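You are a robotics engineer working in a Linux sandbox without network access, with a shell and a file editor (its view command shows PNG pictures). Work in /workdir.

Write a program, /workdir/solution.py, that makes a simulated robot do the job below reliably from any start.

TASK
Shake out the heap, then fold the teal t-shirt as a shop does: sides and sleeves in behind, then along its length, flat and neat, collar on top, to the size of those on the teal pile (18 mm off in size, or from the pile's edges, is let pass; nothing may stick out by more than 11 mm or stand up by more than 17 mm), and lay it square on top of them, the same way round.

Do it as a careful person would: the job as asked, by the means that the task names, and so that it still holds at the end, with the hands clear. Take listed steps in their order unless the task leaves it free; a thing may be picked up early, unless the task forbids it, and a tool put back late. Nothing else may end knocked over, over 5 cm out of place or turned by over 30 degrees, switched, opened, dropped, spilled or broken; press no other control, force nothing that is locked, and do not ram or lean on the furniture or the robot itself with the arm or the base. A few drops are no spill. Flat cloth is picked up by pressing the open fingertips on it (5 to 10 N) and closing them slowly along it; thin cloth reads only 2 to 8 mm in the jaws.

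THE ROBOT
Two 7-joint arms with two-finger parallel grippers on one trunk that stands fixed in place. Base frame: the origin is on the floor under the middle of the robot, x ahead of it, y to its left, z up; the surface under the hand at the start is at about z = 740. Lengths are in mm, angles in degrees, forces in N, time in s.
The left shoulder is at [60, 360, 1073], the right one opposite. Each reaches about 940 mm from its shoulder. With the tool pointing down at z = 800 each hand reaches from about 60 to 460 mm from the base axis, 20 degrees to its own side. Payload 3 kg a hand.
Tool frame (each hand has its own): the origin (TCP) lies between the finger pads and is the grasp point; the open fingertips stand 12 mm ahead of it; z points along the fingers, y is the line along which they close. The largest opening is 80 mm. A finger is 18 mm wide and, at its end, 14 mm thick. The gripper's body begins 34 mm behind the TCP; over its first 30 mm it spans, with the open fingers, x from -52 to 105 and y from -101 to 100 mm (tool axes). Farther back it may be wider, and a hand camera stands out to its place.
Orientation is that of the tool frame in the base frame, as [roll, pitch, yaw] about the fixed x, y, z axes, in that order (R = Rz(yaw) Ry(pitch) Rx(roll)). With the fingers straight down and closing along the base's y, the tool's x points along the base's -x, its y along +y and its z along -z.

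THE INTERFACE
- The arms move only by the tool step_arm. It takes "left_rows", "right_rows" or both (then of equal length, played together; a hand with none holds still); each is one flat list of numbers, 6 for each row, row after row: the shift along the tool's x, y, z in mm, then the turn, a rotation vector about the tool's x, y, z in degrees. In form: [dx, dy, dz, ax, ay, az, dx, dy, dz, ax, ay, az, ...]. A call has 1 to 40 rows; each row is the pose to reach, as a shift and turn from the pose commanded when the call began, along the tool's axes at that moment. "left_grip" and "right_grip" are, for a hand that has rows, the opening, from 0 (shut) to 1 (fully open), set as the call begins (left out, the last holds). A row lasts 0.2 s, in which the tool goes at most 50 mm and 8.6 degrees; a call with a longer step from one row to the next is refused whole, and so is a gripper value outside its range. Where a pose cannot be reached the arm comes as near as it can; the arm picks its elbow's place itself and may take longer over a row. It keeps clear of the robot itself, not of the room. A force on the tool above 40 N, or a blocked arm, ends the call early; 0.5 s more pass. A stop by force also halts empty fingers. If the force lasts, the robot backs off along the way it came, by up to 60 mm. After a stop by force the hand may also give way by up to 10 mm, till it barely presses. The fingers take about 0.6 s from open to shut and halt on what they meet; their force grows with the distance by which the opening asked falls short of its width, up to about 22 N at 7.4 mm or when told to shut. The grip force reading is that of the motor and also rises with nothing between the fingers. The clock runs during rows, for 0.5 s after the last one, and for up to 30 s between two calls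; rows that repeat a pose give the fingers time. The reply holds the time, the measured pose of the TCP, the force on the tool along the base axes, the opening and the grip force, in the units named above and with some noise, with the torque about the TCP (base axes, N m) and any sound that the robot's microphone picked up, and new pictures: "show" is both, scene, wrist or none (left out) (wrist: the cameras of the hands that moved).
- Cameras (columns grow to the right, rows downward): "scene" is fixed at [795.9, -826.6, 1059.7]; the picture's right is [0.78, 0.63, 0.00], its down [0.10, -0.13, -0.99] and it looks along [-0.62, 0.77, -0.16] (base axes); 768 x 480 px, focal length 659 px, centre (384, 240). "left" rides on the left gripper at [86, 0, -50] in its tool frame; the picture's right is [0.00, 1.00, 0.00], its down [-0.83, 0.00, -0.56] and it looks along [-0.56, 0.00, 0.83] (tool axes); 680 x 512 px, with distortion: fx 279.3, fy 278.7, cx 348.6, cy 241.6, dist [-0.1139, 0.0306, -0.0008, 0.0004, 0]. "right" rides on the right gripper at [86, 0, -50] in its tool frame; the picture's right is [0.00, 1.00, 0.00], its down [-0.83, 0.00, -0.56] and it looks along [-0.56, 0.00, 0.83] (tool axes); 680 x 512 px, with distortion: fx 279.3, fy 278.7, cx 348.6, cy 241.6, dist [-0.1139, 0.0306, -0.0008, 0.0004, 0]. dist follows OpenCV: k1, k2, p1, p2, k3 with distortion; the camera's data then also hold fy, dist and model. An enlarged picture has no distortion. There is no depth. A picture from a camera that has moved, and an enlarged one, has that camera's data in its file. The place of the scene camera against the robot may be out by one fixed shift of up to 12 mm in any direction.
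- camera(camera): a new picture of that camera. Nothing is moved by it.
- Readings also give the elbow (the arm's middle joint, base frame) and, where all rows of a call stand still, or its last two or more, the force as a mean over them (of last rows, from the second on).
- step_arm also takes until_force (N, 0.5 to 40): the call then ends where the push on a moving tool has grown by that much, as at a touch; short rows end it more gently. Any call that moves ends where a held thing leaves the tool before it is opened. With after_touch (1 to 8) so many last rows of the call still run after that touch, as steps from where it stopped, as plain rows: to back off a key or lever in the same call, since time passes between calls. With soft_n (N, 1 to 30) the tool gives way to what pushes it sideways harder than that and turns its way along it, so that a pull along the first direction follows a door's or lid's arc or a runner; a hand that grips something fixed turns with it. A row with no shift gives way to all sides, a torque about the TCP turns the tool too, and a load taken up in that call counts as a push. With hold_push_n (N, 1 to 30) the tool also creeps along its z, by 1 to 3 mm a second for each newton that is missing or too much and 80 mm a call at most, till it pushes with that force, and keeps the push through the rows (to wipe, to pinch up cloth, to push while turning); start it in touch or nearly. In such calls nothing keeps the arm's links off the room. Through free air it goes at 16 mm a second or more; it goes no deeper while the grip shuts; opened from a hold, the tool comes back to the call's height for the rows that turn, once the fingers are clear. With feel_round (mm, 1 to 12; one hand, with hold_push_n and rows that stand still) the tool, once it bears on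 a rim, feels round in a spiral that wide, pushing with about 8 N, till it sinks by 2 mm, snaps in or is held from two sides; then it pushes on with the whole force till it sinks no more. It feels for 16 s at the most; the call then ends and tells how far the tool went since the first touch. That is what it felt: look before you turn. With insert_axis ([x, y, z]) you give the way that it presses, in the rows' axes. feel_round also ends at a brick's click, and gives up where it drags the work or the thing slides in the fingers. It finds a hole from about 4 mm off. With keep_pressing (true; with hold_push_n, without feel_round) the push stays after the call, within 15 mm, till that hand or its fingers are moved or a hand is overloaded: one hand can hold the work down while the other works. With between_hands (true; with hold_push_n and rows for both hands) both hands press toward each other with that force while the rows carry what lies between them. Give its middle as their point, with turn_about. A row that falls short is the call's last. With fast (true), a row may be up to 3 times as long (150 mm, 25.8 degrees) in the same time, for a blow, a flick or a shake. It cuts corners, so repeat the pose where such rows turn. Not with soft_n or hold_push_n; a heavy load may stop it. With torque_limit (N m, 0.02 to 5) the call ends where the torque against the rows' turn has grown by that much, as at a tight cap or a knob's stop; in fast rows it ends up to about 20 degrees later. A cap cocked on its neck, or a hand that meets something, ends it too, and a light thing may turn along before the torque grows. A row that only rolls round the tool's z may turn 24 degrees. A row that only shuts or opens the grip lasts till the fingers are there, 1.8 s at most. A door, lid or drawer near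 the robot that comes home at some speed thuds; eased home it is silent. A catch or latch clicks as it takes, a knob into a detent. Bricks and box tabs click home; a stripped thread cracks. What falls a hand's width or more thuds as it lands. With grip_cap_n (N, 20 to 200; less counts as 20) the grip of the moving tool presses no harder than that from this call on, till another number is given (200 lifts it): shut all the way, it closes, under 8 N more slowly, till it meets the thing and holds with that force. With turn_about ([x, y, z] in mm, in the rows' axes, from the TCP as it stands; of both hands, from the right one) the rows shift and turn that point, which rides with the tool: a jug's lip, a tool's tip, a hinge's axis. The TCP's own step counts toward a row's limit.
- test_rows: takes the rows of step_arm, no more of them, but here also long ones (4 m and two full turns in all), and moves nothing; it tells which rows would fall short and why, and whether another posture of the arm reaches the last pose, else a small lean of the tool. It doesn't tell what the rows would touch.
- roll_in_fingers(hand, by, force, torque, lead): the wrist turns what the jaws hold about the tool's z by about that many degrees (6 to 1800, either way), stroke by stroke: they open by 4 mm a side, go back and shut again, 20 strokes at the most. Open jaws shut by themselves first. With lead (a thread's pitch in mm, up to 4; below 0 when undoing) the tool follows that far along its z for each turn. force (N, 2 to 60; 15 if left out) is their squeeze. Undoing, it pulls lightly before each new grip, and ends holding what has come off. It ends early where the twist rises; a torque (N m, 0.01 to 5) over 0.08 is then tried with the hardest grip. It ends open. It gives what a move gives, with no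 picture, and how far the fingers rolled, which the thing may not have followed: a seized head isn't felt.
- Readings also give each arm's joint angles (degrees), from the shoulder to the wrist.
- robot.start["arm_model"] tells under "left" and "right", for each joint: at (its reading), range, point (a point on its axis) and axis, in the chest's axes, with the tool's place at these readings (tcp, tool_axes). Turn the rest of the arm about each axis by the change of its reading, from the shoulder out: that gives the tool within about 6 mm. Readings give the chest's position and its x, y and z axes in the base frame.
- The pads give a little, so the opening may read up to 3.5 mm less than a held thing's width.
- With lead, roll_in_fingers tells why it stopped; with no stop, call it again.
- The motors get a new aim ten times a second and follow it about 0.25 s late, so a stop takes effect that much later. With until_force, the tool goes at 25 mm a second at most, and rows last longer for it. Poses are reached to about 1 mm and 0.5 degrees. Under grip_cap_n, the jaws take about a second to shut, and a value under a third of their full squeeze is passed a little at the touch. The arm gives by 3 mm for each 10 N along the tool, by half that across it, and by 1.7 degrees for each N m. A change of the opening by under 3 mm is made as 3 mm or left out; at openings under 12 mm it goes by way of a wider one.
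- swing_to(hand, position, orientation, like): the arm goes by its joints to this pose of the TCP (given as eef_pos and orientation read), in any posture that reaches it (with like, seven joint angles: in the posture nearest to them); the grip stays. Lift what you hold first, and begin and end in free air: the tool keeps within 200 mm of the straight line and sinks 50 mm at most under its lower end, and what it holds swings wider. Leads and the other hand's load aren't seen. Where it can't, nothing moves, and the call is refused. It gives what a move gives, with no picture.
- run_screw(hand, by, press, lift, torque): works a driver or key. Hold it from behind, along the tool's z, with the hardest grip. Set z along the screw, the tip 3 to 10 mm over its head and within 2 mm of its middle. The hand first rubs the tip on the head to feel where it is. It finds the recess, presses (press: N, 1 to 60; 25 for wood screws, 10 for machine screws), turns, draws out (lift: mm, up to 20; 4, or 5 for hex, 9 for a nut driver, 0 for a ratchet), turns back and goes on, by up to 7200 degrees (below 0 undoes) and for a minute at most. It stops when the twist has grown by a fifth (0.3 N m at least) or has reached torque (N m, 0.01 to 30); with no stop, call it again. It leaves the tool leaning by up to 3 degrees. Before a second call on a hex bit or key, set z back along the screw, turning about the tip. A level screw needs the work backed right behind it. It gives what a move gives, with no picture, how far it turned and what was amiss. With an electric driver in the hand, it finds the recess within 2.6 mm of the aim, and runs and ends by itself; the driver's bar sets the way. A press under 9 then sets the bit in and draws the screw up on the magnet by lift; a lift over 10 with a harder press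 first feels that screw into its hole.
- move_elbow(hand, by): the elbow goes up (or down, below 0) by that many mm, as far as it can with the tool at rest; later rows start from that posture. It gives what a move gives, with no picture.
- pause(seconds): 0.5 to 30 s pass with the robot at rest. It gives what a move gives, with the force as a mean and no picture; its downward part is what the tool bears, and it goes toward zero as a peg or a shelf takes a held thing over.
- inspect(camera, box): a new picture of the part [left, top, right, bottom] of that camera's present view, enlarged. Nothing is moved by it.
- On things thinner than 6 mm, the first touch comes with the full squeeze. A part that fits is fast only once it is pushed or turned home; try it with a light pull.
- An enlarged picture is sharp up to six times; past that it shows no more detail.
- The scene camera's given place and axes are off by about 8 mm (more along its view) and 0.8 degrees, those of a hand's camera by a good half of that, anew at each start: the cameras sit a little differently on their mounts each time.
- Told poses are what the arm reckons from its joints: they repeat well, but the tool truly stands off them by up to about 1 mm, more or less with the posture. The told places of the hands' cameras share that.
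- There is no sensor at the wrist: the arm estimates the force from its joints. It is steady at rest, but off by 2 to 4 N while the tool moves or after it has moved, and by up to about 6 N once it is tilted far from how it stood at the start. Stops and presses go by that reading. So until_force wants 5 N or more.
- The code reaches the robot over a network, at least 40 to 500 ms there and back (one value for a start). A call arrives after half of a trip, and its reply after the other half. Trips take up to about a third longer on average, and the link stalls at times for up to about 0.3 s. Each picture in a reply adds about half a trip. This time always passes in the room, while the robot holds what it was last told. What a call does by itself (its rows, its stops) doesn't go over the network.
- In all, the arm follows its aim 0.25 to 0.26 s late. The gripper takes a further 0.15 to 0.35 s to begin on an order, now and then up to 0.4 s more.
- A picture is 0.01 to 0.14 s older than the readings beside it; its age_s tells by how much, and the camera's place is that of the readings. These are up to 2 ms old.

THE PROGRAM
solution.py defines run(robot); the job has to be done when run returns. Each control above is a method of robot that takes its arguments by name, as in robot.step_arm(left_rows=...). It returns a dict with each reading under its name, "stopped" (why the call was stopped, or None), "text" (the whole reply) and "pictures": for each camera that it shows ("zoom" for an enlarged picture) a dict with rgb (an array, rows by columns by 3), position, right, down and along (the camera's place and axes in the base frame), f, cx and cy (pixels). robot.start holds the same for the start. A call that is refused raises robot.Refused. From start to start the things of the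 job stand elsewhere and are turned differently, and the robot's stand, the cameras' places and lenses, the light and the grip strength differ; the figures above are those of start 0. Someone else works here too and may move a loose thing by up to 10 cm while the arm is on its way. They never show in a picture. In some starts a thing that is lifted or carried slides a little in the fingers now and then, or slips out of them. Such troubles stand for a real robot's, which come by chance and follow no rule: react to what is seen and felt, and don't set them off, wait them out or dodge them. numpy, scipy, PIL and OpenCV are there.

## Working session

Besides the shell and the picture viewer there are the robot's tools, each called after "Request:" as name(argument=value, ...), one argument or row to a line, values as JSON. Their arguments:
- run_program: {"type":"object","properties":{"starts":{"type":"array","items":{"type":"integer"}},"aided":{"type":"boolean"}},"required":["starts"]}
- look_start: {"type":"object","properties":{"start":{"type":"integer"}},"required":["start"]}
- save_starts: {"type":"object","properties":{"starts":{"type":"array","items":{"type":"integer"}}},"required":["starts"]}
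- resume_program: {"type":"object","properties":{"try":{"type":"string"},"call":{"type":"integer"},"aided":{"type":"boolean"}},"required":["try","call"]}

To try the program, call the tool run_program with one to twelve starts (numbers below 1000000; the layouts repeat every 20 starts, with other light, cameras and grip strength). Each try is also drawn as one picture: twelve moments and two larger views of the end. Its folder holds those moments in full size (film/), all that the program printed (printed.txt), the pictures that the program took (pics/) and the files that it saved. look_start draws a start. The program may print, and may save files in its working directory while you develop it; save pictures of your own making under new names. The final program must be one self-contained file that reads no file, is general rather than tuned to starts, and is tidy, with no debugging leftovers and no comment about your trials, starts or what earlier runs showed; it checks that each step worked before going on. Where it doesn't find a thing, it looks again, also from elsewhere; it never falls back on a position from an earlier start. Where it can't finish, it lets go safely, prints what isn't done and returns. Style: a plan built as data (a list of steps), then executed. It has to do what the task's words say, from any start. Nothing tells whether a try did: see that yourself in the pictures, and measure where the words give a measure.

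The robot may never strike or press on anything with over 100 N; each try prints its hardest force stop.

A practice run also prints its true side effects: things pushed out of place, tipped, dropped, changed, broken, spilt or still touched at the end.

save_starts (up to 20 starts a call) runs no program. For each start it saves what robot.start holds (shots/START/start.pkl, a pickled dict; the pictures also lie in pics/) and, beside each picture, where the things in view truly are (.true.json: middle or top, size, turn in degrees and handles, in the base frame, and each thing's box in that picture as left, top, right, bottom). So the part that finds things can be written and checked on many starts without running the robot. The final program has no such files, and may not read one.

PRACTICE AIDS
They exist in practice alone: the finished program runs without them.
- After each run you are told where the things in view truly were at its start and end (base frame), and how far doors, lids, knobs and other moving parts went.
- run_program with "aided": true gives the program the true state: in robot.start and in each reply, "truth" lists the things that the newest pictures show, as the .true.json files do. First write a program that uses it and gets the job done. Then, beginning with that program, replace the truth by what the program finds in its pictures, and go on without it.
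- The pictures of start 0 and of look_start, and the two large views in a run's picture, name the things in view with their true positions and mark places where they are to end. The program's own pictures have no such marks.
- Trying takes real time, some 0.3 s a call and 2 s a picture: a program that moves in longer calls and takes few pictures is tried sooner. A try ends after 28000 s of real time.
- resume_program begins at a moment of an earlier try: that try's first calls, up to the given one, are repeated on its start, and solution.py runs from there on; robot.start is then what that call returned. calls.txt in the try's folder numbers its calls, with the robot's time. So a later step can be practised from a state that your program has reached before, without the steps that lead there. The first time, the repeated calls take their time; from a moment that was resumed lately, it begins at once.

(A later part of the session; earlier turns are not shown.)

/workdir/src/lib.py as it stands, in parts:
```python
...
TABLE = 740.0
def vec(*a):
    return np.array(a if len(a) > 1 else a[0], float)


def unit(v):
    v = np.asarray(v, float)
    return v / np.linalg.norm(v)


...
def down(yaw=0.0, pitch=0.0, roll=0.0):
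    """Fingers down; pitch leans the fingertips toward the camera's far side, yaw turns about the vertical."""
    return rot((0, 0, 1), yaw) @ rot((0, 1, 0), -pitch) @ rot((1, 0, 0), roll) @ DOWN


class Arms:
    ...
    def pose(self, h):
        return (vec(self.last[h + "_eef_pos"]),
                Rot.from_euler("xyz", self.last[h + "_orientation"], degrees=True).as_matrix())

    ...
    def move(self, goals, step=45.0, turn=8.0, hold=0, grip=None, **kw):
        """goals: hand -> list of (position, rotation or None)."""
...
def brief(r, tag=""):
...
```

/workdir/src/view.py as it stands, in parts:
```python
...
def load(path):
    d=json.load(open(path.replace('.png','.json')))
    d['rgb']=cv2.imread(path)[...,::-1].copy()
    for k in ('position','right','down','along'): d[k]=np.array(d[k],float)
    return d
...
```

View /workdir/tmp/top.png

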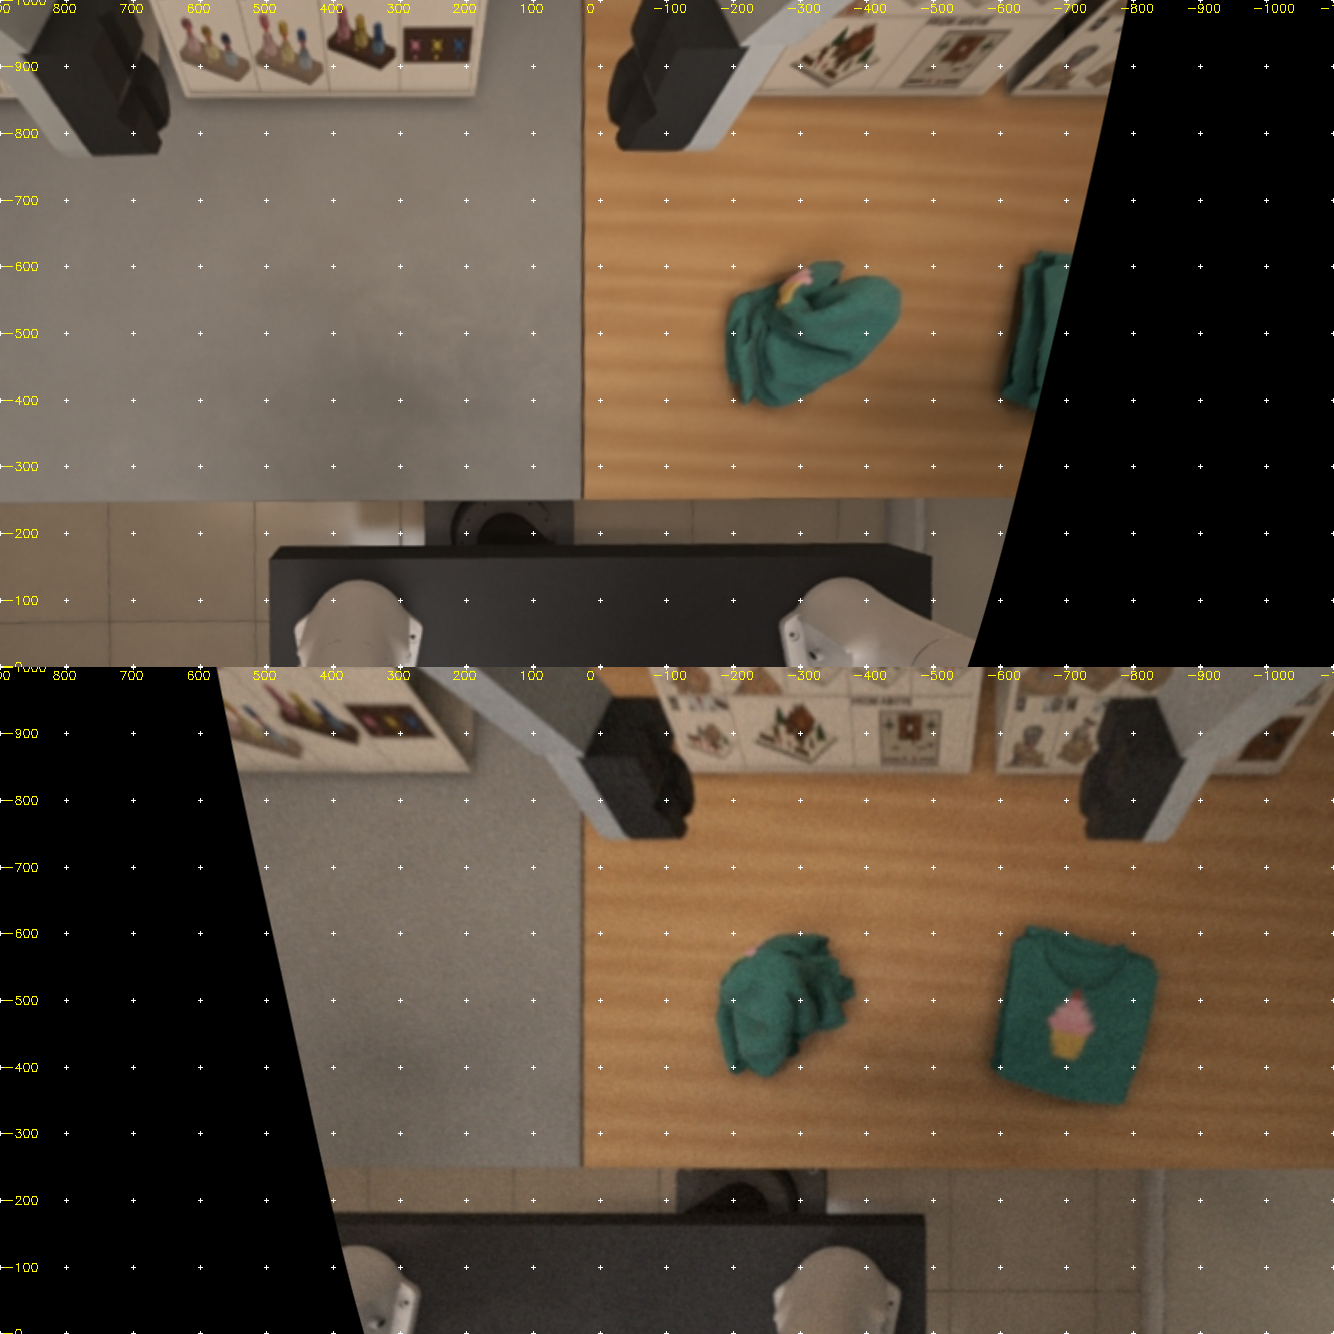

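View /workdir/tmp/m.png

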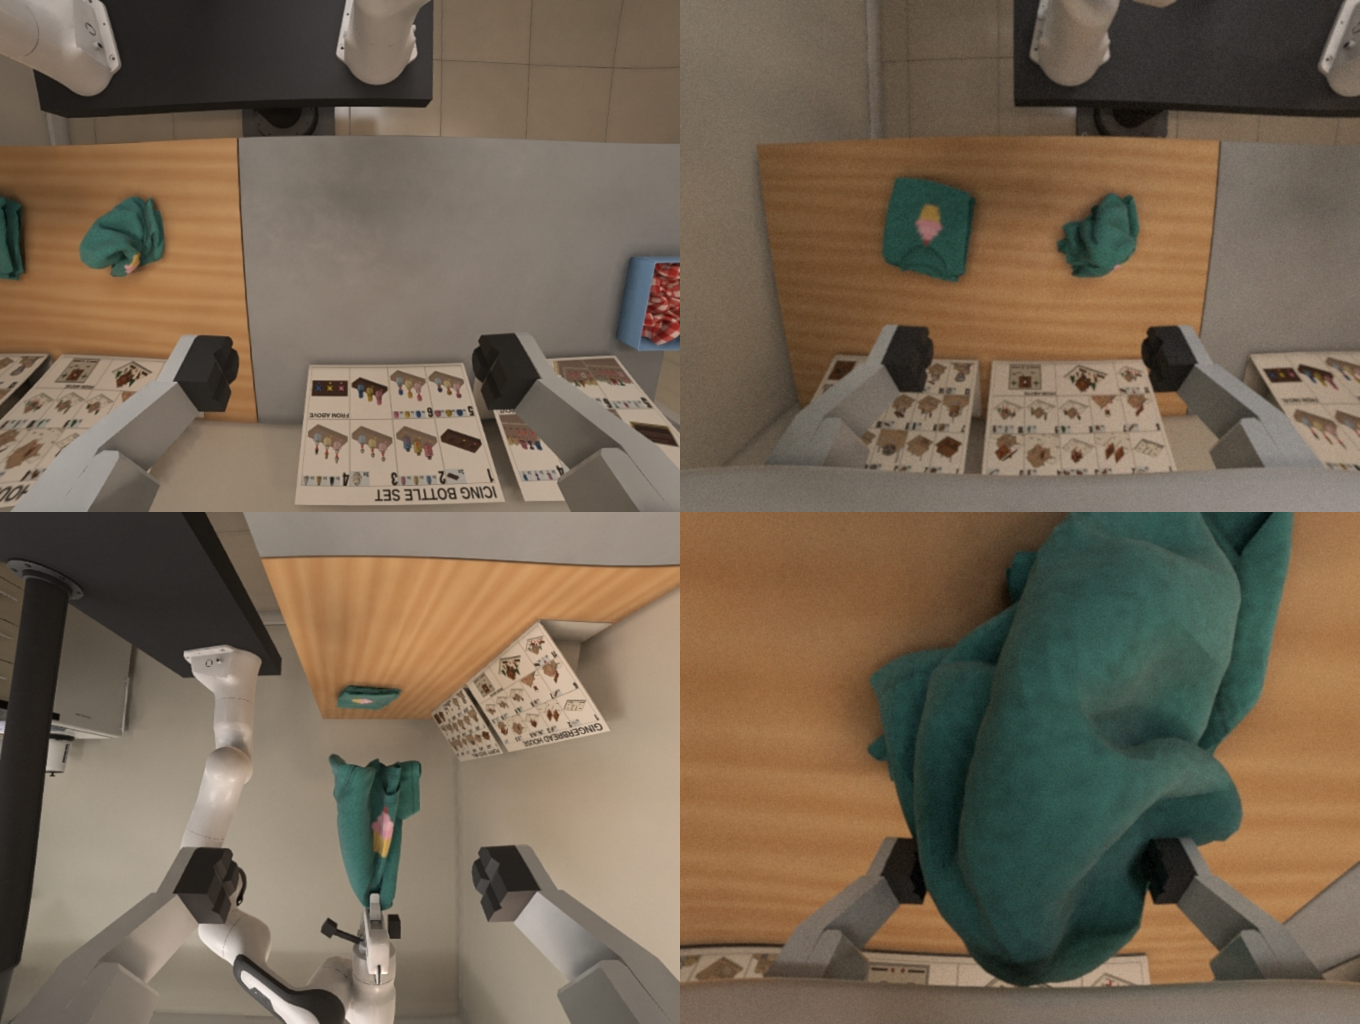

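```bash
cd /workdir; which gcc cc g++ clang tcc rustc go as ld; python3 -c "import matplotlib" ; ls $(python3 -c "import numpy,os;print(os.path.dirname(os.path.dirname(numpy.__file__)))"); cat > src/kin.py <<'EOF'
import pickle, numpy as np
from scipy.spatial.transform import Rotation as Rot
from scipy.optimize import least_squares
M=pickle.load(open('/workdir/shots/0/start.pkl','rb'))['arm_model']
def rodr(a,t):
    K=np.array([[0,-a[2],a[1]],[a[2],0,-a[0]],[-a[1],a[0],0]])
    return np.eye(3)+np.sin(t)*K+(1-np.cos(t))*K@K
def fk(h,q,full=False):
    m=M[h]; R=np.eye(3); t=np.array([0,0,1073.]); pts=[]; axs=[]
    for i in range(7):
        a=np.array(m['axis'][i]); a/=np.linalg.norm(a); p=np.array(m['point'][i])
        pts.append(R@p+t); axs.append(R@a)
        Q=rodr(a,np.radians(q[i]-m['at'][i]))
        t=t+R@(p-Q@p); R=R@Q
    P=R@np.array(m['tcp'])+t; T=R@np.array(m['tool_axes']).T
    return (P,T,np.array(pts),np.array(axs)) if full else (P,T)
def ik(h,p,R,q0=None,iters=150):
    m=M[h]; lo,hi=np.array(m['range']).T
    q=np.array(m['at'] if q0 is None else q0,float)
    for it in range(iters):
        P,T,pts,axs=fk(h,q,True)
        e=np.r_[(np.array(p)-P)/300,Rot.from_matrix(R@T.T).as_rotvec()]
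        if np.linalg.norm(e)<1e-3: break
        J=np.vstack([np.cross(axs,P-pts).T/300,axs.T])
        n=np.linalg.norm(e)
        if n>0.3: e*=0.3/n
        w=np.ones(7)
        for _ in range(3):
            dq=w*((J*w).T@np.linalg.solve((J*w)@(J*w).T+1e-3*np.eye(6),e))
            bad=((q+np.degrees(dq)>hi)|(q+np.degrees(dq)<lo))&(w>0)
            if not bad.any(): break
            w[bad]=0
        q=np.clip(q+np.degrees(dq),lo,hi)
    P,T=fk(h,q)
    return q,np.linalg.norm(P-p),np.degrees(np.linalg.norm(Rot.from_matrix(R@T.T).as_rotvec()))
EOF
python3 - <<'EOF'
import sys; sys.path.insert(0,'src')
from kin import *; from lib import *
print(fk('right',[-13.9, -19.3, 32.0, 93.9, 10.4, 102.3, 18.8]))
for z,tilt in ((752,0),(752,30),(1300,0),(1450,0),(1450,60)):
    print('right z',z,'tilt',tilt)
    ys=range(400,-901,-50)
    print('    ',''.join(f'{y//10:4d}' for y in ys))
    for x in range(850,249,-50):
        s=''
        for y in ys:
            az=np.degrees(np.arctan2(y+360,x-60))
            q,e,a=ik('right',(x,y,z),down(az,tilt),[az,10,0,120,0,50,0],60)
            s+='   #' if e<2 and a<1 else '   .'
        print(f'{x:4d}',s)
EOF
```

```text
OpenGL
PIL
__pycache__
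absl
absl_py-2.2.2.dist-info
etils
etils-1.12.0.dist-info
fsspec
fsspec-2024.12.0.dist-info
glfw
glfw-2.10.0.dist-info
importlib_resources
importlib_resources-6.4.4.dist-info
mujoco
mujoco-3.10.0.dist-info
mujoco.libs
numpy
numpy-2.3.5.dist-info
numpy.libs
pillow-12.3.0.dist-info
pillow.libs
pyopengl-3.1.10.dist-info
scipy
scipy-1.16.1.dist-info
scipy.libs
typing_extensions-4.15.0.dist-info
typing_extensions.py
zipp
zipp-3.21.0.dist-info
(array([ 450.25102305, -149.8251628 , 1349.55360586]), array([[-0.99999713, -0.0017096 ,  0.00187243],
       [-0.00170622,  0.99999721,  0.00182983],
       [-0.00187572,  0.00182647, -0.99999661]]))
right z 752 tilt 0
       40  35  30  25  20  15  10   5   0  -5 -10 -15 -20 -25 -30 -35 -40 -45 -50 -55 -60 -65 -70 -75 -80 -85 -90
 850    .   .   .   .   .   .   .   .   .   .   .   .   .   #   #   #   #   #   .   .   .   .   .   .   .   .   .
 800    .   .   .   .   .   .   .   .   .   .   #   #   #   #   #   #   #   #   #   #   #   #   .   .   .   .   .
 750    .   .   .   .   .   .   .   .   #   #   #   #   #   #   #   #   #   #   #   #   #   #   #   #   .   .   .
 700    .   .   .   .   .   .   #   #   #   #   #   #   #   #   #   #   #   #   #   #   #   #   #   #   #   .   .
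 650    .   .   .   .   .   #   #   #   #   #   #   #   #   #   #   #   #   #   #   #   #   #   #   #   #   #   #
 600    .   .   .   .   #   #   #   #   #   #   #   #   #   #   #   #   #   #   #   #   #   #   #   #   #   #   #
 550    .   .   .   #   #   #   #   #   #   #   #   #   #   #   #   #   #   #   #   #   #   #   #   #   #   #   #
 500    .   .   #   #   #   #   #   #   #   #   #   #   #   #   #   #   #   #   #   #   #   #   #   #   #   #   #
 450    .   .   #   #   #   #   #   #   #   #   #   #   #   #   #   #   #   #   #   #   #   #   #   #   #   #   #
 400    .   #   #   #   #   #   #   #   #   #   #   #   #   #   #   #   #   #   #   #   #   #   #   #   #   #   #
 350    .   #   #   #   #   #   #   #   #   #   #   #   #   #   #   #   #   #   #   #   #   #   #   #   #   #   #
 300    #   #   #   #   #   #   #   #   #   #   #   #   #   #   #   #   #   #   #   #   #   #   #   #   #   #   #
 250    #   #   #   #   #   #   #   #   #   #   #   #   #   #   .   .   .   #   #   #   #   #   #   #   #   #   #
right z 752 tilt 30
       40  35  30  25  20  15  10   5   0  -5 -10 -15 -20 -25 -30 -35 -40 -45 -50 -55 -60 -65 -70 -75 -80 -85 -90
 850    .   .   .   .   .   .   .   .   #   #   #   #   #   #   #   #   #   #   #   #   #   #   #   .   .   .   .
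 800    .   .   .   .   .   .   #   #   #   #   #   #   #   #   #   #   #   #   #   #   #   #   #   #   #   .   .
 750    .   .   .   .   .   #   #   #   #   #   #   #   #   #   #   #   #   #   #   #   #   #   #   #   #   #   #
 700    .   .   .   .   #   #   #   #   #   #   #   #   #   #   #   #   #   #   #   #   #   #   #   #   #   #   #
 650    .   .   .   #   #   #   #   #   #   #   #   #   #   #   #   #   #   #   #   #   #   #   #   #   #   #   #
 600    .   .   #   #   #   #   #   #   #   #   #   #   #   #   #   #   #   #   #   #   #   #   #   #   #   #   #
 550    .   #   #   #   #   #   #   #   #   #   #   #   #   #   .   .   .   .   #   #   #   #   #   #   #   #   #
 500    .   #   #   #   #   #   #   #   #   #   #   .   .   .   .   .   .   .   .   .   #   #   #   #   #   #   #
 450    #   #   #   #   #   #   #   #   #   .   .   .   .   .   .   .   .   .   .   .   .   .   #   #   #   #   #
 400    #   #   #   #   #   #   #   #   .   .   .   .   .   .   .   .   .   .   .   .   .   .   .   #   #   #   #
 350    #   #   #   #   #   #   #   #   .   .   .   .   .   .   .   .   .   .   .   .   .   .   .   .   #   #   #
 300    #   #   #   #   #   #   #   .   .   .   .   .   .   .   .   .   .   #   .   .   .   .   .   .   #   #   #
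 250    #   #   #   #   #   #   .   .   .   .   .   .   .   .   .   .   .   .   .   .   .   .   .   .   .   #   #
right z 1300 tilt 0
       40  35  30  25  20  15  10   5   0  -5 -10 -15 -20 -25 -30 -35 -40 -45 -50 -55 -60 -65 -70 -75 -80 -85 -90
 850    .   .   .   .   .   .   .   .   .   .   .   .   .   .   .   .   .   .   .   .   .   .   .   .   .   .   .
 800    .   .   .   .   .   .   .   .   .   .   .   .   .   .   .   .   .   .   .   .   .   .   .   .   .   .   .
 750    .   .   .   .   .   .   .   .   .   .   .   .   .   .   .   .   .   .   .   .   .   .   .   .   .   .   .
 700    .   .   .   .   .   .   .   .   .   .   .   .   #   #   #   #   #   #   #   .   .   .   .   .   .   .   .
 650    .   .   .   .   .   .   .   .   .   .   #   #   #   #   #   #   #   #   #   #   #   #   .   .   .   .   .
 600    .   .   .   .   .   .   .   .   #   #   #   #   #   #   #   #   #   #   #   #   #   #   #   .   .   .   .
 550    .   .   .   .   .   .   .   #   #   #   #   #   #   #   #   #   #   #   #   #   #   #   #   #   #   .   .
 500    .   .   .   .   .   .   #   #   #   #   #   #   #   #   #   #   #   #   #   #   #   #   #   #   #   #   .
 450    .   .   .   .   .   #   #   #   #   #   #   #   #   #   #   #   #   #   #   #   #   #   #   #   #   #   .
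 400    .   .   .   .   #   #   #   #   #   #   #   #   #   #   #   #   #   #   #   #   #   #   #   #   #   #   #
 350    .   .   .   .   #   #   #   #   #   #   #   #   #   #   #   #   #   #   #   #   #   #   #   #   #   #   #
 300    .   .   .   #   #   #   #   #   #   #   #   #   #   #   #   #   #   #   #   #   #   #   #   #   #   #   #
 250    .   .   .   #   #   #   #   #   #   #   #   #   #   #   #   #   #   #   #   #   #   #   #   #   #   #   #
right z 1450 tilt 0
       40  35  30  25  20  15  10   5   0  -5 -10 -15 -20 -25 -30 -35 -40 -45 -50 -55 -60 -65 -70 -75 -80 -85 -90
 850    .   .   .   .   .   .   .   .   .   .   .   .   .   .   .   .   .   .   .   .   .   .   .   .   .   .   .
 800    .   .   .   .   .   .   .   .   .   .   .   .   .   .   .   .   .   .   .   .   .   .   .   .   .   .   .
 750    .   .   .   .   .   .   .   .   .   .   .   .   .   .   .   .   .   .   .   .   .   .   .   .   .   .   .
 700    .   .   .   .   .   .   .   .   .   .   .   .   .   .   .   .   .   .   .   .   .   .   .   .   .   .   .
 650    .   .   .   .   .   .   .   .   .   .   .   .   .   .   .   .   .   .   .   .   .   .   .   .   .   .   .
 600    .   .   .   .   .   .   .   .   .   .   .   .   .   .   .   .   .   .   .   .   .   .   .   .   .   .   .
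 550    .   .   .   .   .   .   .   .   .   .   .   .   .   #   #   #   #   #   #   .   .   .   .   .   .   .   .
 500    .   .   .   .   .   .   .   .   .   .   #   #   #   #   #   #   #   #   #   #   #   .   .   .   .   .   .
 450    .   .   .   .   .   .   .   .   .   #   #   #   #   #   #   #   #   #   #   #   #   #   .   .   .   .   .
 400    .   .   .   .   .   .   .   .   #   #   #   #   #   #   #   #   #   #   #   #   #   #   #   .   .   .   .
 350    .   .   .   .   .   .   .   #   #   #   #   #   #   #   #   #   #   #   #   #   #   #   #   #   .   .   .
 300    .   .   .   .   .   .   .   #   #   #   #   #   #   #   #   #   #   #   #   #   #   #   #   #   #   .   .
 250    .   .   .   .   .   .   #   #   #   #   #   #   #   #   #   #   #   #   #   #   #   #   #   #   #   .   .
right z 1450 tilt 60
       40  35  30  25  20  15  10   5   0  -5 -10 -15 -20 -25 -30 -35 -40 -45 -50 -55 -60 -65 -70 -75 -80 -85 -90
 850    .   .   .   .   .   .   .   .   .   .   .   #   #   #   #   #   #   #   #   #   .   .   .   .   .   .   .
 800    .   .   .   .   .   .   .   .   .   #   #   #   #   #   #   #   #   #   #   #   #   #   #   .   .   .   .
 750    .   .   .   .   .   .   .   #   #   #   #   #   #   #   #   #   #   #   #   #   #   #   #   #   #   .   .
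 700    .   .   .   .   .   #   #   #   #   #   #   #   #   #   #   #   #   #   #   #   #   #   #   #   #   #   .
 650    .   .   .   .   #   #   #   #   #   #   #   #   #   #   #   #   #   #   #   #   #   #   #   #   #   #   #
 600    .   .   .   #   #   #   #   #   #   #   #   #   #   #   #   #   #   #   #   #   #   #   #   #   #   #   #
 550    .   .   .   #   #   #   #   #   #   #   #   #   #   #   #   #   #   #   #   #   #   #   #   #   #   #   #
 500    .   .   #   #   #   #   #   #   #   #   #   #   #   #   #   #   #   #   #   #   #   #   #   #   #   #   #
 450    .   #   #   #   #   #   #   #   #   #   #   #   #   #   #   #   #   #   #   #   #   #   #   #   #   #   #
 400    .   #   #   #   #   #   #   #   #   #   #   #   #   #   #   #   #   #   #   #   #   #   #   #   #   #   #
 350    #   #   #   #   #   #   #   #   #   #   #   #   #   #   #   #   #   #   #   #   #   #   #   #   #   #   #
 300    #   #   #   #   #   #   #   #   #   #   #   #   #   #   #   #   #   #   #   #   #   #   #   #   #   #   #
 250    #   #   #   #   #   #   #   #   #   #   #   #   #   #   #   #   #   #   #   #   #   #   #   #   #   #   #which: no gcc in (/usr/local/sbin:/usr/local/bin:/usr/sbin:/usr/bin:/sbin:/bin)
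which: no cc in (/usr/local/sbin:/usr/local/bin:/usr/sbin:/usr/bin:/sbin:/bin)
which: no g++ in (/usr/local/sbin:/usr/local/bin:/usr/sbin:/usr/bin:/sbin:/bin)
which: no clang in (/usr/local/sbin:/usr/local/bin:/usr/sbin:/usr/bin:/sbin:/bin)
which: no tcc in (/usr/local/sbin:/usr/local/bin:/usr/sbin:/usr/bin:/sbin:/bin)
which: no rustc in (/usr/local/sbin:/usr/local/bin:/usr/sbin:/usr/bin:/sbin:/bin)
which: no go in (/usr/local/sbin:/usr/local/bin:/usr/sbin:/usr/bin:/sbin:/bin)
which: no as in (/usr/local/sbin:/usr/local/bin:/usr/sbin:/usr/bin:/sbin:/bin)
which: no ld in (/usr/local/sbin:/usr/local/bin:/usr/sbin:/usr/bin:/sbin:/bin)
Traceback (most recent call last):
  File "<string>", line 1, in <module>
    import matplotlib
ModuleNotFoundError: No module named 'matplotlib'
```

```bash
cd /workdir; cat > src/vis.py <<'EOF'


# ---------------------------------------------------------------- vision
from scipy import ndimage as ndi
X0, X1, Y0, Y1, PX = 150.0, 950.0, -1000.0, 700.0, 2.0


def project(p, P):
    Q = P - p["position"]
    z = Q @ p["along"]
    x, y = Q @ p["right"] / z, Q @ p["down"] / z
    if p.get("dist") is not None:
        k1, k2, p1, p2, k3 = p["dist"]
        r2 = x * x + y * y
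        g = 1 + k1 * r2 + k2 * r2 ** 2 + k3 * r2 ** 3
        x, y = x * g + 2 * p1 * x * y + p2 * (r2 + 2 * x * x), y * g + p1 * (r2 + 2 * y * y) + 2 * p2 * x * y
    return np.where(z > 0, p["f"] * x + p["cx"], -1e4), p.get("fy", p["f"]) * y + p["cy"]


def plan_view(p, z=TABLE + 4):
    X, Y = np.meshgrid(np.arange(X1, X0, -PX), np.arange(Y1, Y0, -PX), indexing="ij")
    u, v = project(p, np.stack([X, Y, np.full_like(X, z)], -1))
    return cv2.remap(p["rgb"], u.astype("f4"), v.astype("f4"), cv2.INTER_LINEAR)


def to_xy(rc):
    return vec(X1, Y1) - PX * np.asarray(rc, float)


def to_px(xy):
    r, c = (vec(X1, Y1) - np.asarray(xy)[:2]) / PX
    return int(round(c)), int(round(r))


def teal(im):
    f = cv2.GaussianBlur(im, (0, 0), 0.8).astype(float)
    return (f[..., 1] - f[..., 0]) > 0.16 * (f[..., 1] + f[..., 0]) / 2 + 3


def shirt_mask(im):
    m = ndi.binary_opening(teal(im))
    m[:, int((Y1 + 480) / PX):] = False
    lab, n = ndi.label(m)
    big = 1 + np.argmax(np.bincount(lab.ravel())[1:])
    return ndi.binary_fill_holes(lab == big)


NSAVE = [0]


def dump(name, im, mask=None, pts=()):
    im = im.copy()
    if mask is not None:
        cv2.drawContours(im, cv2.findContours(mask.astype("u1"), cv2.RETR_EXTERNAL, cv2.CHAIN_APPROX_NONE)[0], -1, (255, 255, 0), 1)
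    for q in pts:
        cv2.circle(im, to_px(q), 3, (255, 0, 0), -1)
    cv2.imwrite(f"dbg{NSAVE[0]:02d}_{name}.png", im[..., ::-1])
    NSAVE[0] += 1


SIDE = {"left": 1, "right": -1}


def other(h):
    return "left" if h == "right" else "right"


def tail_tip(mask, origin, inset=18):
    P = to_xy(np.argwhere(mask))
    d = np.linalg.norm(P - origin[:2], axis=1)
    tip = P[np.argmax(d)]
    near = P[np.linalg.norm(P - tip, axis=1) < 45]
    out = unit(tip - near.mean(0))
    return tip, out


def wrap(a, centre=0.0, period=360.0):
    return (a - centre + period / 2) % period - period / 2 + centre


def pinch(A, jobs, opening=0.6, show="none"):
    """jobs: hand -> (xy, yaw)"""
    r = A.move({h: [((*q, 860), down(yaw)), ((*q, TABLE + 24), down(yaw))] for h, (q, yaw) in jobs.items()}, grip={h: opening for h in jobs})
    brief(r, "hover")
    r = A.move({h: ((*q, TABLE + 4), down(yaw)) for h, (q, yaw) in jobs.items()}, step=4, until_force=6, show=show)
    brief(r, "touch")
    r = A.move({h: (None, None) for h in jobs}, hold=1, grip={h: 0 for h in jobs}, hold_push_n=6, show=show)
    brief(r, "shut")
    return r
EOF
cat > src/e2.py <<'EOF'

def run(robot):
    A = Arms(robot)
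    c = [t for t in robot.start["truth"] if t["name"] == "teal t-shirt"][0]["centre"]
    r = A.move({"left": ((480, 250, 1300), down(0, -17)), "right": [((c[0], c[1], 1000), down(0)), ((c[0], c[1], 810), down(0))]})
    r = A.move({"right": (None, None)}, grip={"right": 0})
    brief(r, "shut")
    r = A.move({"right": [((480, -200, 1100), down(0)), ((480, 50, 1100), down(0)), ((480, -250, 800), down(0))],
                "left": [((480, 400, 1300), down(0, -17))] * 2 + [((480, 200, 1300), down(0, -17))]})
    brief(r, "drag")
    for h, nxt in (("left", 1), ("right", -1)):
        o = other(h)
        r = robot.camera(camera=h)
        brief(r, "look")
        im = plan_view(r["pictures"][h])
        m = shirt_mask(im)
        tip, out = tail_tip(m, A.pose(o)[0])
        q = tip - 15 * out
        dump("tail", im, m, [tip, q])
        yaw = wrap(np.degrees(np.arctan2(out[1], out[0])) - 90, 0, 180)
        print("tip", tip, out, yaw)
        pinch(A, {h: (q, yaw)}, show="wrist")
        if h == "right":
            break
        A.move({o: ((480, -nxt * 350, 1000), down(0))}, grip={o: 1})
        r = A.move({h: [((450, nxt * 100, 1000), down(0)), ((420, nxt * 50, 1400), down(0))], o: [((400, -nxt * 450, 1150), down(90 * nxt, 50))] * 2}, show="wrist")
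        brief(r, "hang")
        r = A.move({h: [((450, -nxt * 50, 1300), down(0)), ((480, nxt * 380, 800), down(0))], o: [((400, -nxt * 450, 1250), down(45 * nxt, 20)), ((480, -nxt * 150, 1300), down(0, -17))]})
        brief(r, "drag")
    r = A.move({"left": ((480, 270, 1200), down(0)), "right": ((480, -270, 1200), down(0))}, show="both")
    brief(r, "lifted")
EOF
cat src/lib.py src/vis.py src/e2.py > solution.py
```

```text
(no output)
```

Request:
run_program(
  starts=[6,5],
  aided=true,
)

```text
start 6: the program crashed; ended at 14 s after 4 calls; force stops 0; side effects: class tee is still touched; picture: runs/004_start6/film.png
truly, at the start (base frame, mm): teal t-shirt middle [497.0, -275.0, 775.0], its own corners (two of the hem, then the upper outer ends) [[416.0, -270.0, 742.0], [492.0, -252.0, 741.0], [514.0, -373.0, 741.0], [436.0, -202.0, 743.0]], the middle of its top edge [588.0, -328.0, 741.0], 17% lying open; folded teal t-shirt middle [564.0, -666.0, 771.0], turned -86.0 degrees; folded teal t-shirt middle [575.0, -658.0, 750.0], turned -88.0 degrees
truly, at the end (base frame, mm): teal t-shirt middle [471.0, -171.0, 763.0], its own corners (two of the hem, then the upper outer ends) [[431.0, -136.0, 742.0], [461.0, -156.0, 786.0], [554.0, -114.0, 741.0], [375.0, -88.0, 744.0]], the middle of its top edge [580.0, -89.0, 750.0], 25% lying open; folded teal t-shirt middle [575.0, -658.0, 750.0], turned -88.0 degrees; folded teal t-shirt middle [564.0, -666.0, 771.0], turned -86.0 degrees
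[shut] t=7.6 wall=27 stop=None
   l p=[480.4, 249.6, 1300.0] o=[-180.0, -16.8, 179.8] F=[-0.3, 0.8, -0.7] w=80.0 g=0.0 q=[31, -9, -16, 92, 2, 113, 16]
   r p=[496.4, -275.3, 810.1] o=[180.0, 0.0, -179.9] F=[0.4, -0.4, 1.2] w=8.6 g=29.8 q=[-15, 16, 23, 147, -19, 19, 25]
   {'name': 'teal t-shirt', 'centre': [496.0, -272.0, 769.0], 'corners': [[388.0, -207.0, 744.0], [472.0, -373.0, 749.0], [600.0, -335.0, 749.0], [535.0, -190.0, 750.0]], 'top_z': 842.0, 'own_corners': [[416.0, -270.0, 742.0], [492.0, -251.0, 741.0], [513.0, -371.0, 741.0], [436.0, -202.0, 743.0]], 'lies_open': 0.17, 'neck': [589.0, -325.0, 742.0]}
[drag] t=13.6 wall=65 stop=None
   l p=[479.8, 200.4, 1299.9] o=[179.9, -17.2, -179.8] F=[-0.4, 0.6, -0.6] w=80.0 g=0.1 q=[30, -6, -11, 89, 5, 113, 21]
   r p=[480.0, -249.7, 799.7] o=[180.0, 0.0, -179.9] F=[0.7, 0.9, 1.0] w=8.5 g=29.8 q=[-17, 18, 27, 148, -27, 18, 34]
   {'name': 'teal t-shirt', 'centre': [471.0, -171.0, 763.0], 'corners': [[353.0, -166.0, 753.0], [522.0, -275.0, 776.0], [567.0, -49.0, 742.0], [426.0, -19.0, 755.0]], 'top_z': 829.0, 'own_corners': [[431.0, -136.0, 742.0], [461.0, -156.0, 786.0], [554.0, -114.0, 741.0], [375.0, -88.0, 744.0]], 'lies_open': 0.25, 'neck': [580.0, -89.0, 750.0]}
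Traceback (most recent call last):
  File "solution.py", line 195, in run
    brief(r, "look")
    ~~~~~^^^^^^^^^^^
  File "solution.py", line 83, in brief
    s = f"[{tag}] t={r['time']:.1f} wall={time.time() - T0:.0f} stop={r['stopped']}"
                     ~^^^^^^^^
KeyError: 'time'

start 5: the program crashed; ended at 12 s after 4 calls; force stops 0; side effects: class tee is still touched; picture: runs/004_start5/film.png
truly, at the start (base frame, mm): teal t-shirt middle [480.0, -295.0, 775.0], its own corners (two of the hem, then the upper outer ends) [[560.0, -299.0, 742.0], [484.0, -318.0, 741.0], [462.0, -197.0, 741.0], [540.0, -368.0, 743.0]], the middle of its top edge [388.0, -242.0, 741.0], 17% lying open; folded teal t-shirt middle [523.0, -676.0, 771.0], turned -83.0 degrees; folded teal t-shirt middle [535.0, -666.0, 750.0], turned -86.0 degrees
truly, at the end (base frame, mm): teal t-shirt middle [491.0, -175.0, 765.0], its own corners (two of the hem, then the upper outer ends) [[508.0, -70.0, 742.0], [524.0, -160.0, 766.0], [416.0, -82.0, 753.0], [565.0, -87.0, 743.0]], the middle of its top edge [393.0, -104.0, 750.0], 20% lying open; folded teal t-shirt middle [535.0, -666.0, 750.0], turned -86.0 degrees; folded teal t-shirt middle [523.0, -676.0, 771.0], turned -83.0 degrees
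[shut] t=7.0 wall=26 stop=None
   l p=[479.8, 249.7, 1300.1] o=[-179.9, -17.2, 179.8] F=[0.4, -0.2, 0.1] w=79.9 g=0.0 q=[29, -8, -15, 92, 2, 113, 15]
   r p=[479.3, -294.9, 809.6] o=[-180.0, -0.1, -179.9] F=[-0.9, 1.8, 1.9] w=8.6 g=20.3 q=[-16, 14, 21, 150, -17, 17, 21]
   {'name': 'teal t-shirt', 'centre': [479.0, -298.0, 769.0], 'corners': [[376.0, -234.0, 748.0], [458.0, -385.0, 752.0], [588.0, -363.0, 744.0], [466.0, -184.0, 744.0]], 'top_z': 844.0, 'own_corners': [[560.0, -299.0, 742.0], [484.0, -318.0, 741.0], [463.0, -197.0, 741.0], [540.0, -368.0, 743.0]], 'lies_open': 0.17, 'neck': [387.0, -243.0, 742.0]}
[drag] t=12.2 wall=62 stop=None
   l p=[480.9, 200.7, 1300.2] o=[179.7, -16.9, -179.6] F=[0.8, 1.0, -2.0] w=79.9 g=0.1 q=[29, -6, -10, 89, 5, 113, 21]
   r p=[480.0, -249.9, 799.9] o=[180.0, 0.2, -179.9] F=[-0.4, 2.9, 0.9] w=8.6 g=20.4 q=[-18, 18, 27, 148, -28, 18, 35]
   {'name': 'teal t-shirt', 'centre': [491.0, -174.0, 765.0], 'corners': [[404.0, -84.0, 762.0], [448.0, -271.0, 802.0], [589.0, -183.0, 764.0], [610.0, -85.0, 769.0]], 'top_z': 834.0, 'own_corners': [[508.0, -70.0, 742.0], [524.0, -160.0, 766.0], [416.0, -82.0, 753.0], [565.0, -87.0, 743.0]], 'lies_open': 0.2, 'neck': [393.0, -104.0, 750.0]}
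Traceback (most recent call last):
  File "solution.py", line 195, in run
    brief(r, "look")
    ~~~~~^^^^^^^^^^^
  File "solution.py", line 83, in brief
    s = f"[{tag}] t={r['time']:.1f} wall={time.time() - T0:.0f} stop={r['stopped']}"
                     ~^^^^^^^^
KeyError: 'time'
```

```bash
cd /workdir; sed -i 's/        brief(r, "look")/        print(r.get("truth"))/' src/e2.py; cat src/lib.py src/vis.py src/e2.py > solution.py
```

```text
(no output)
```

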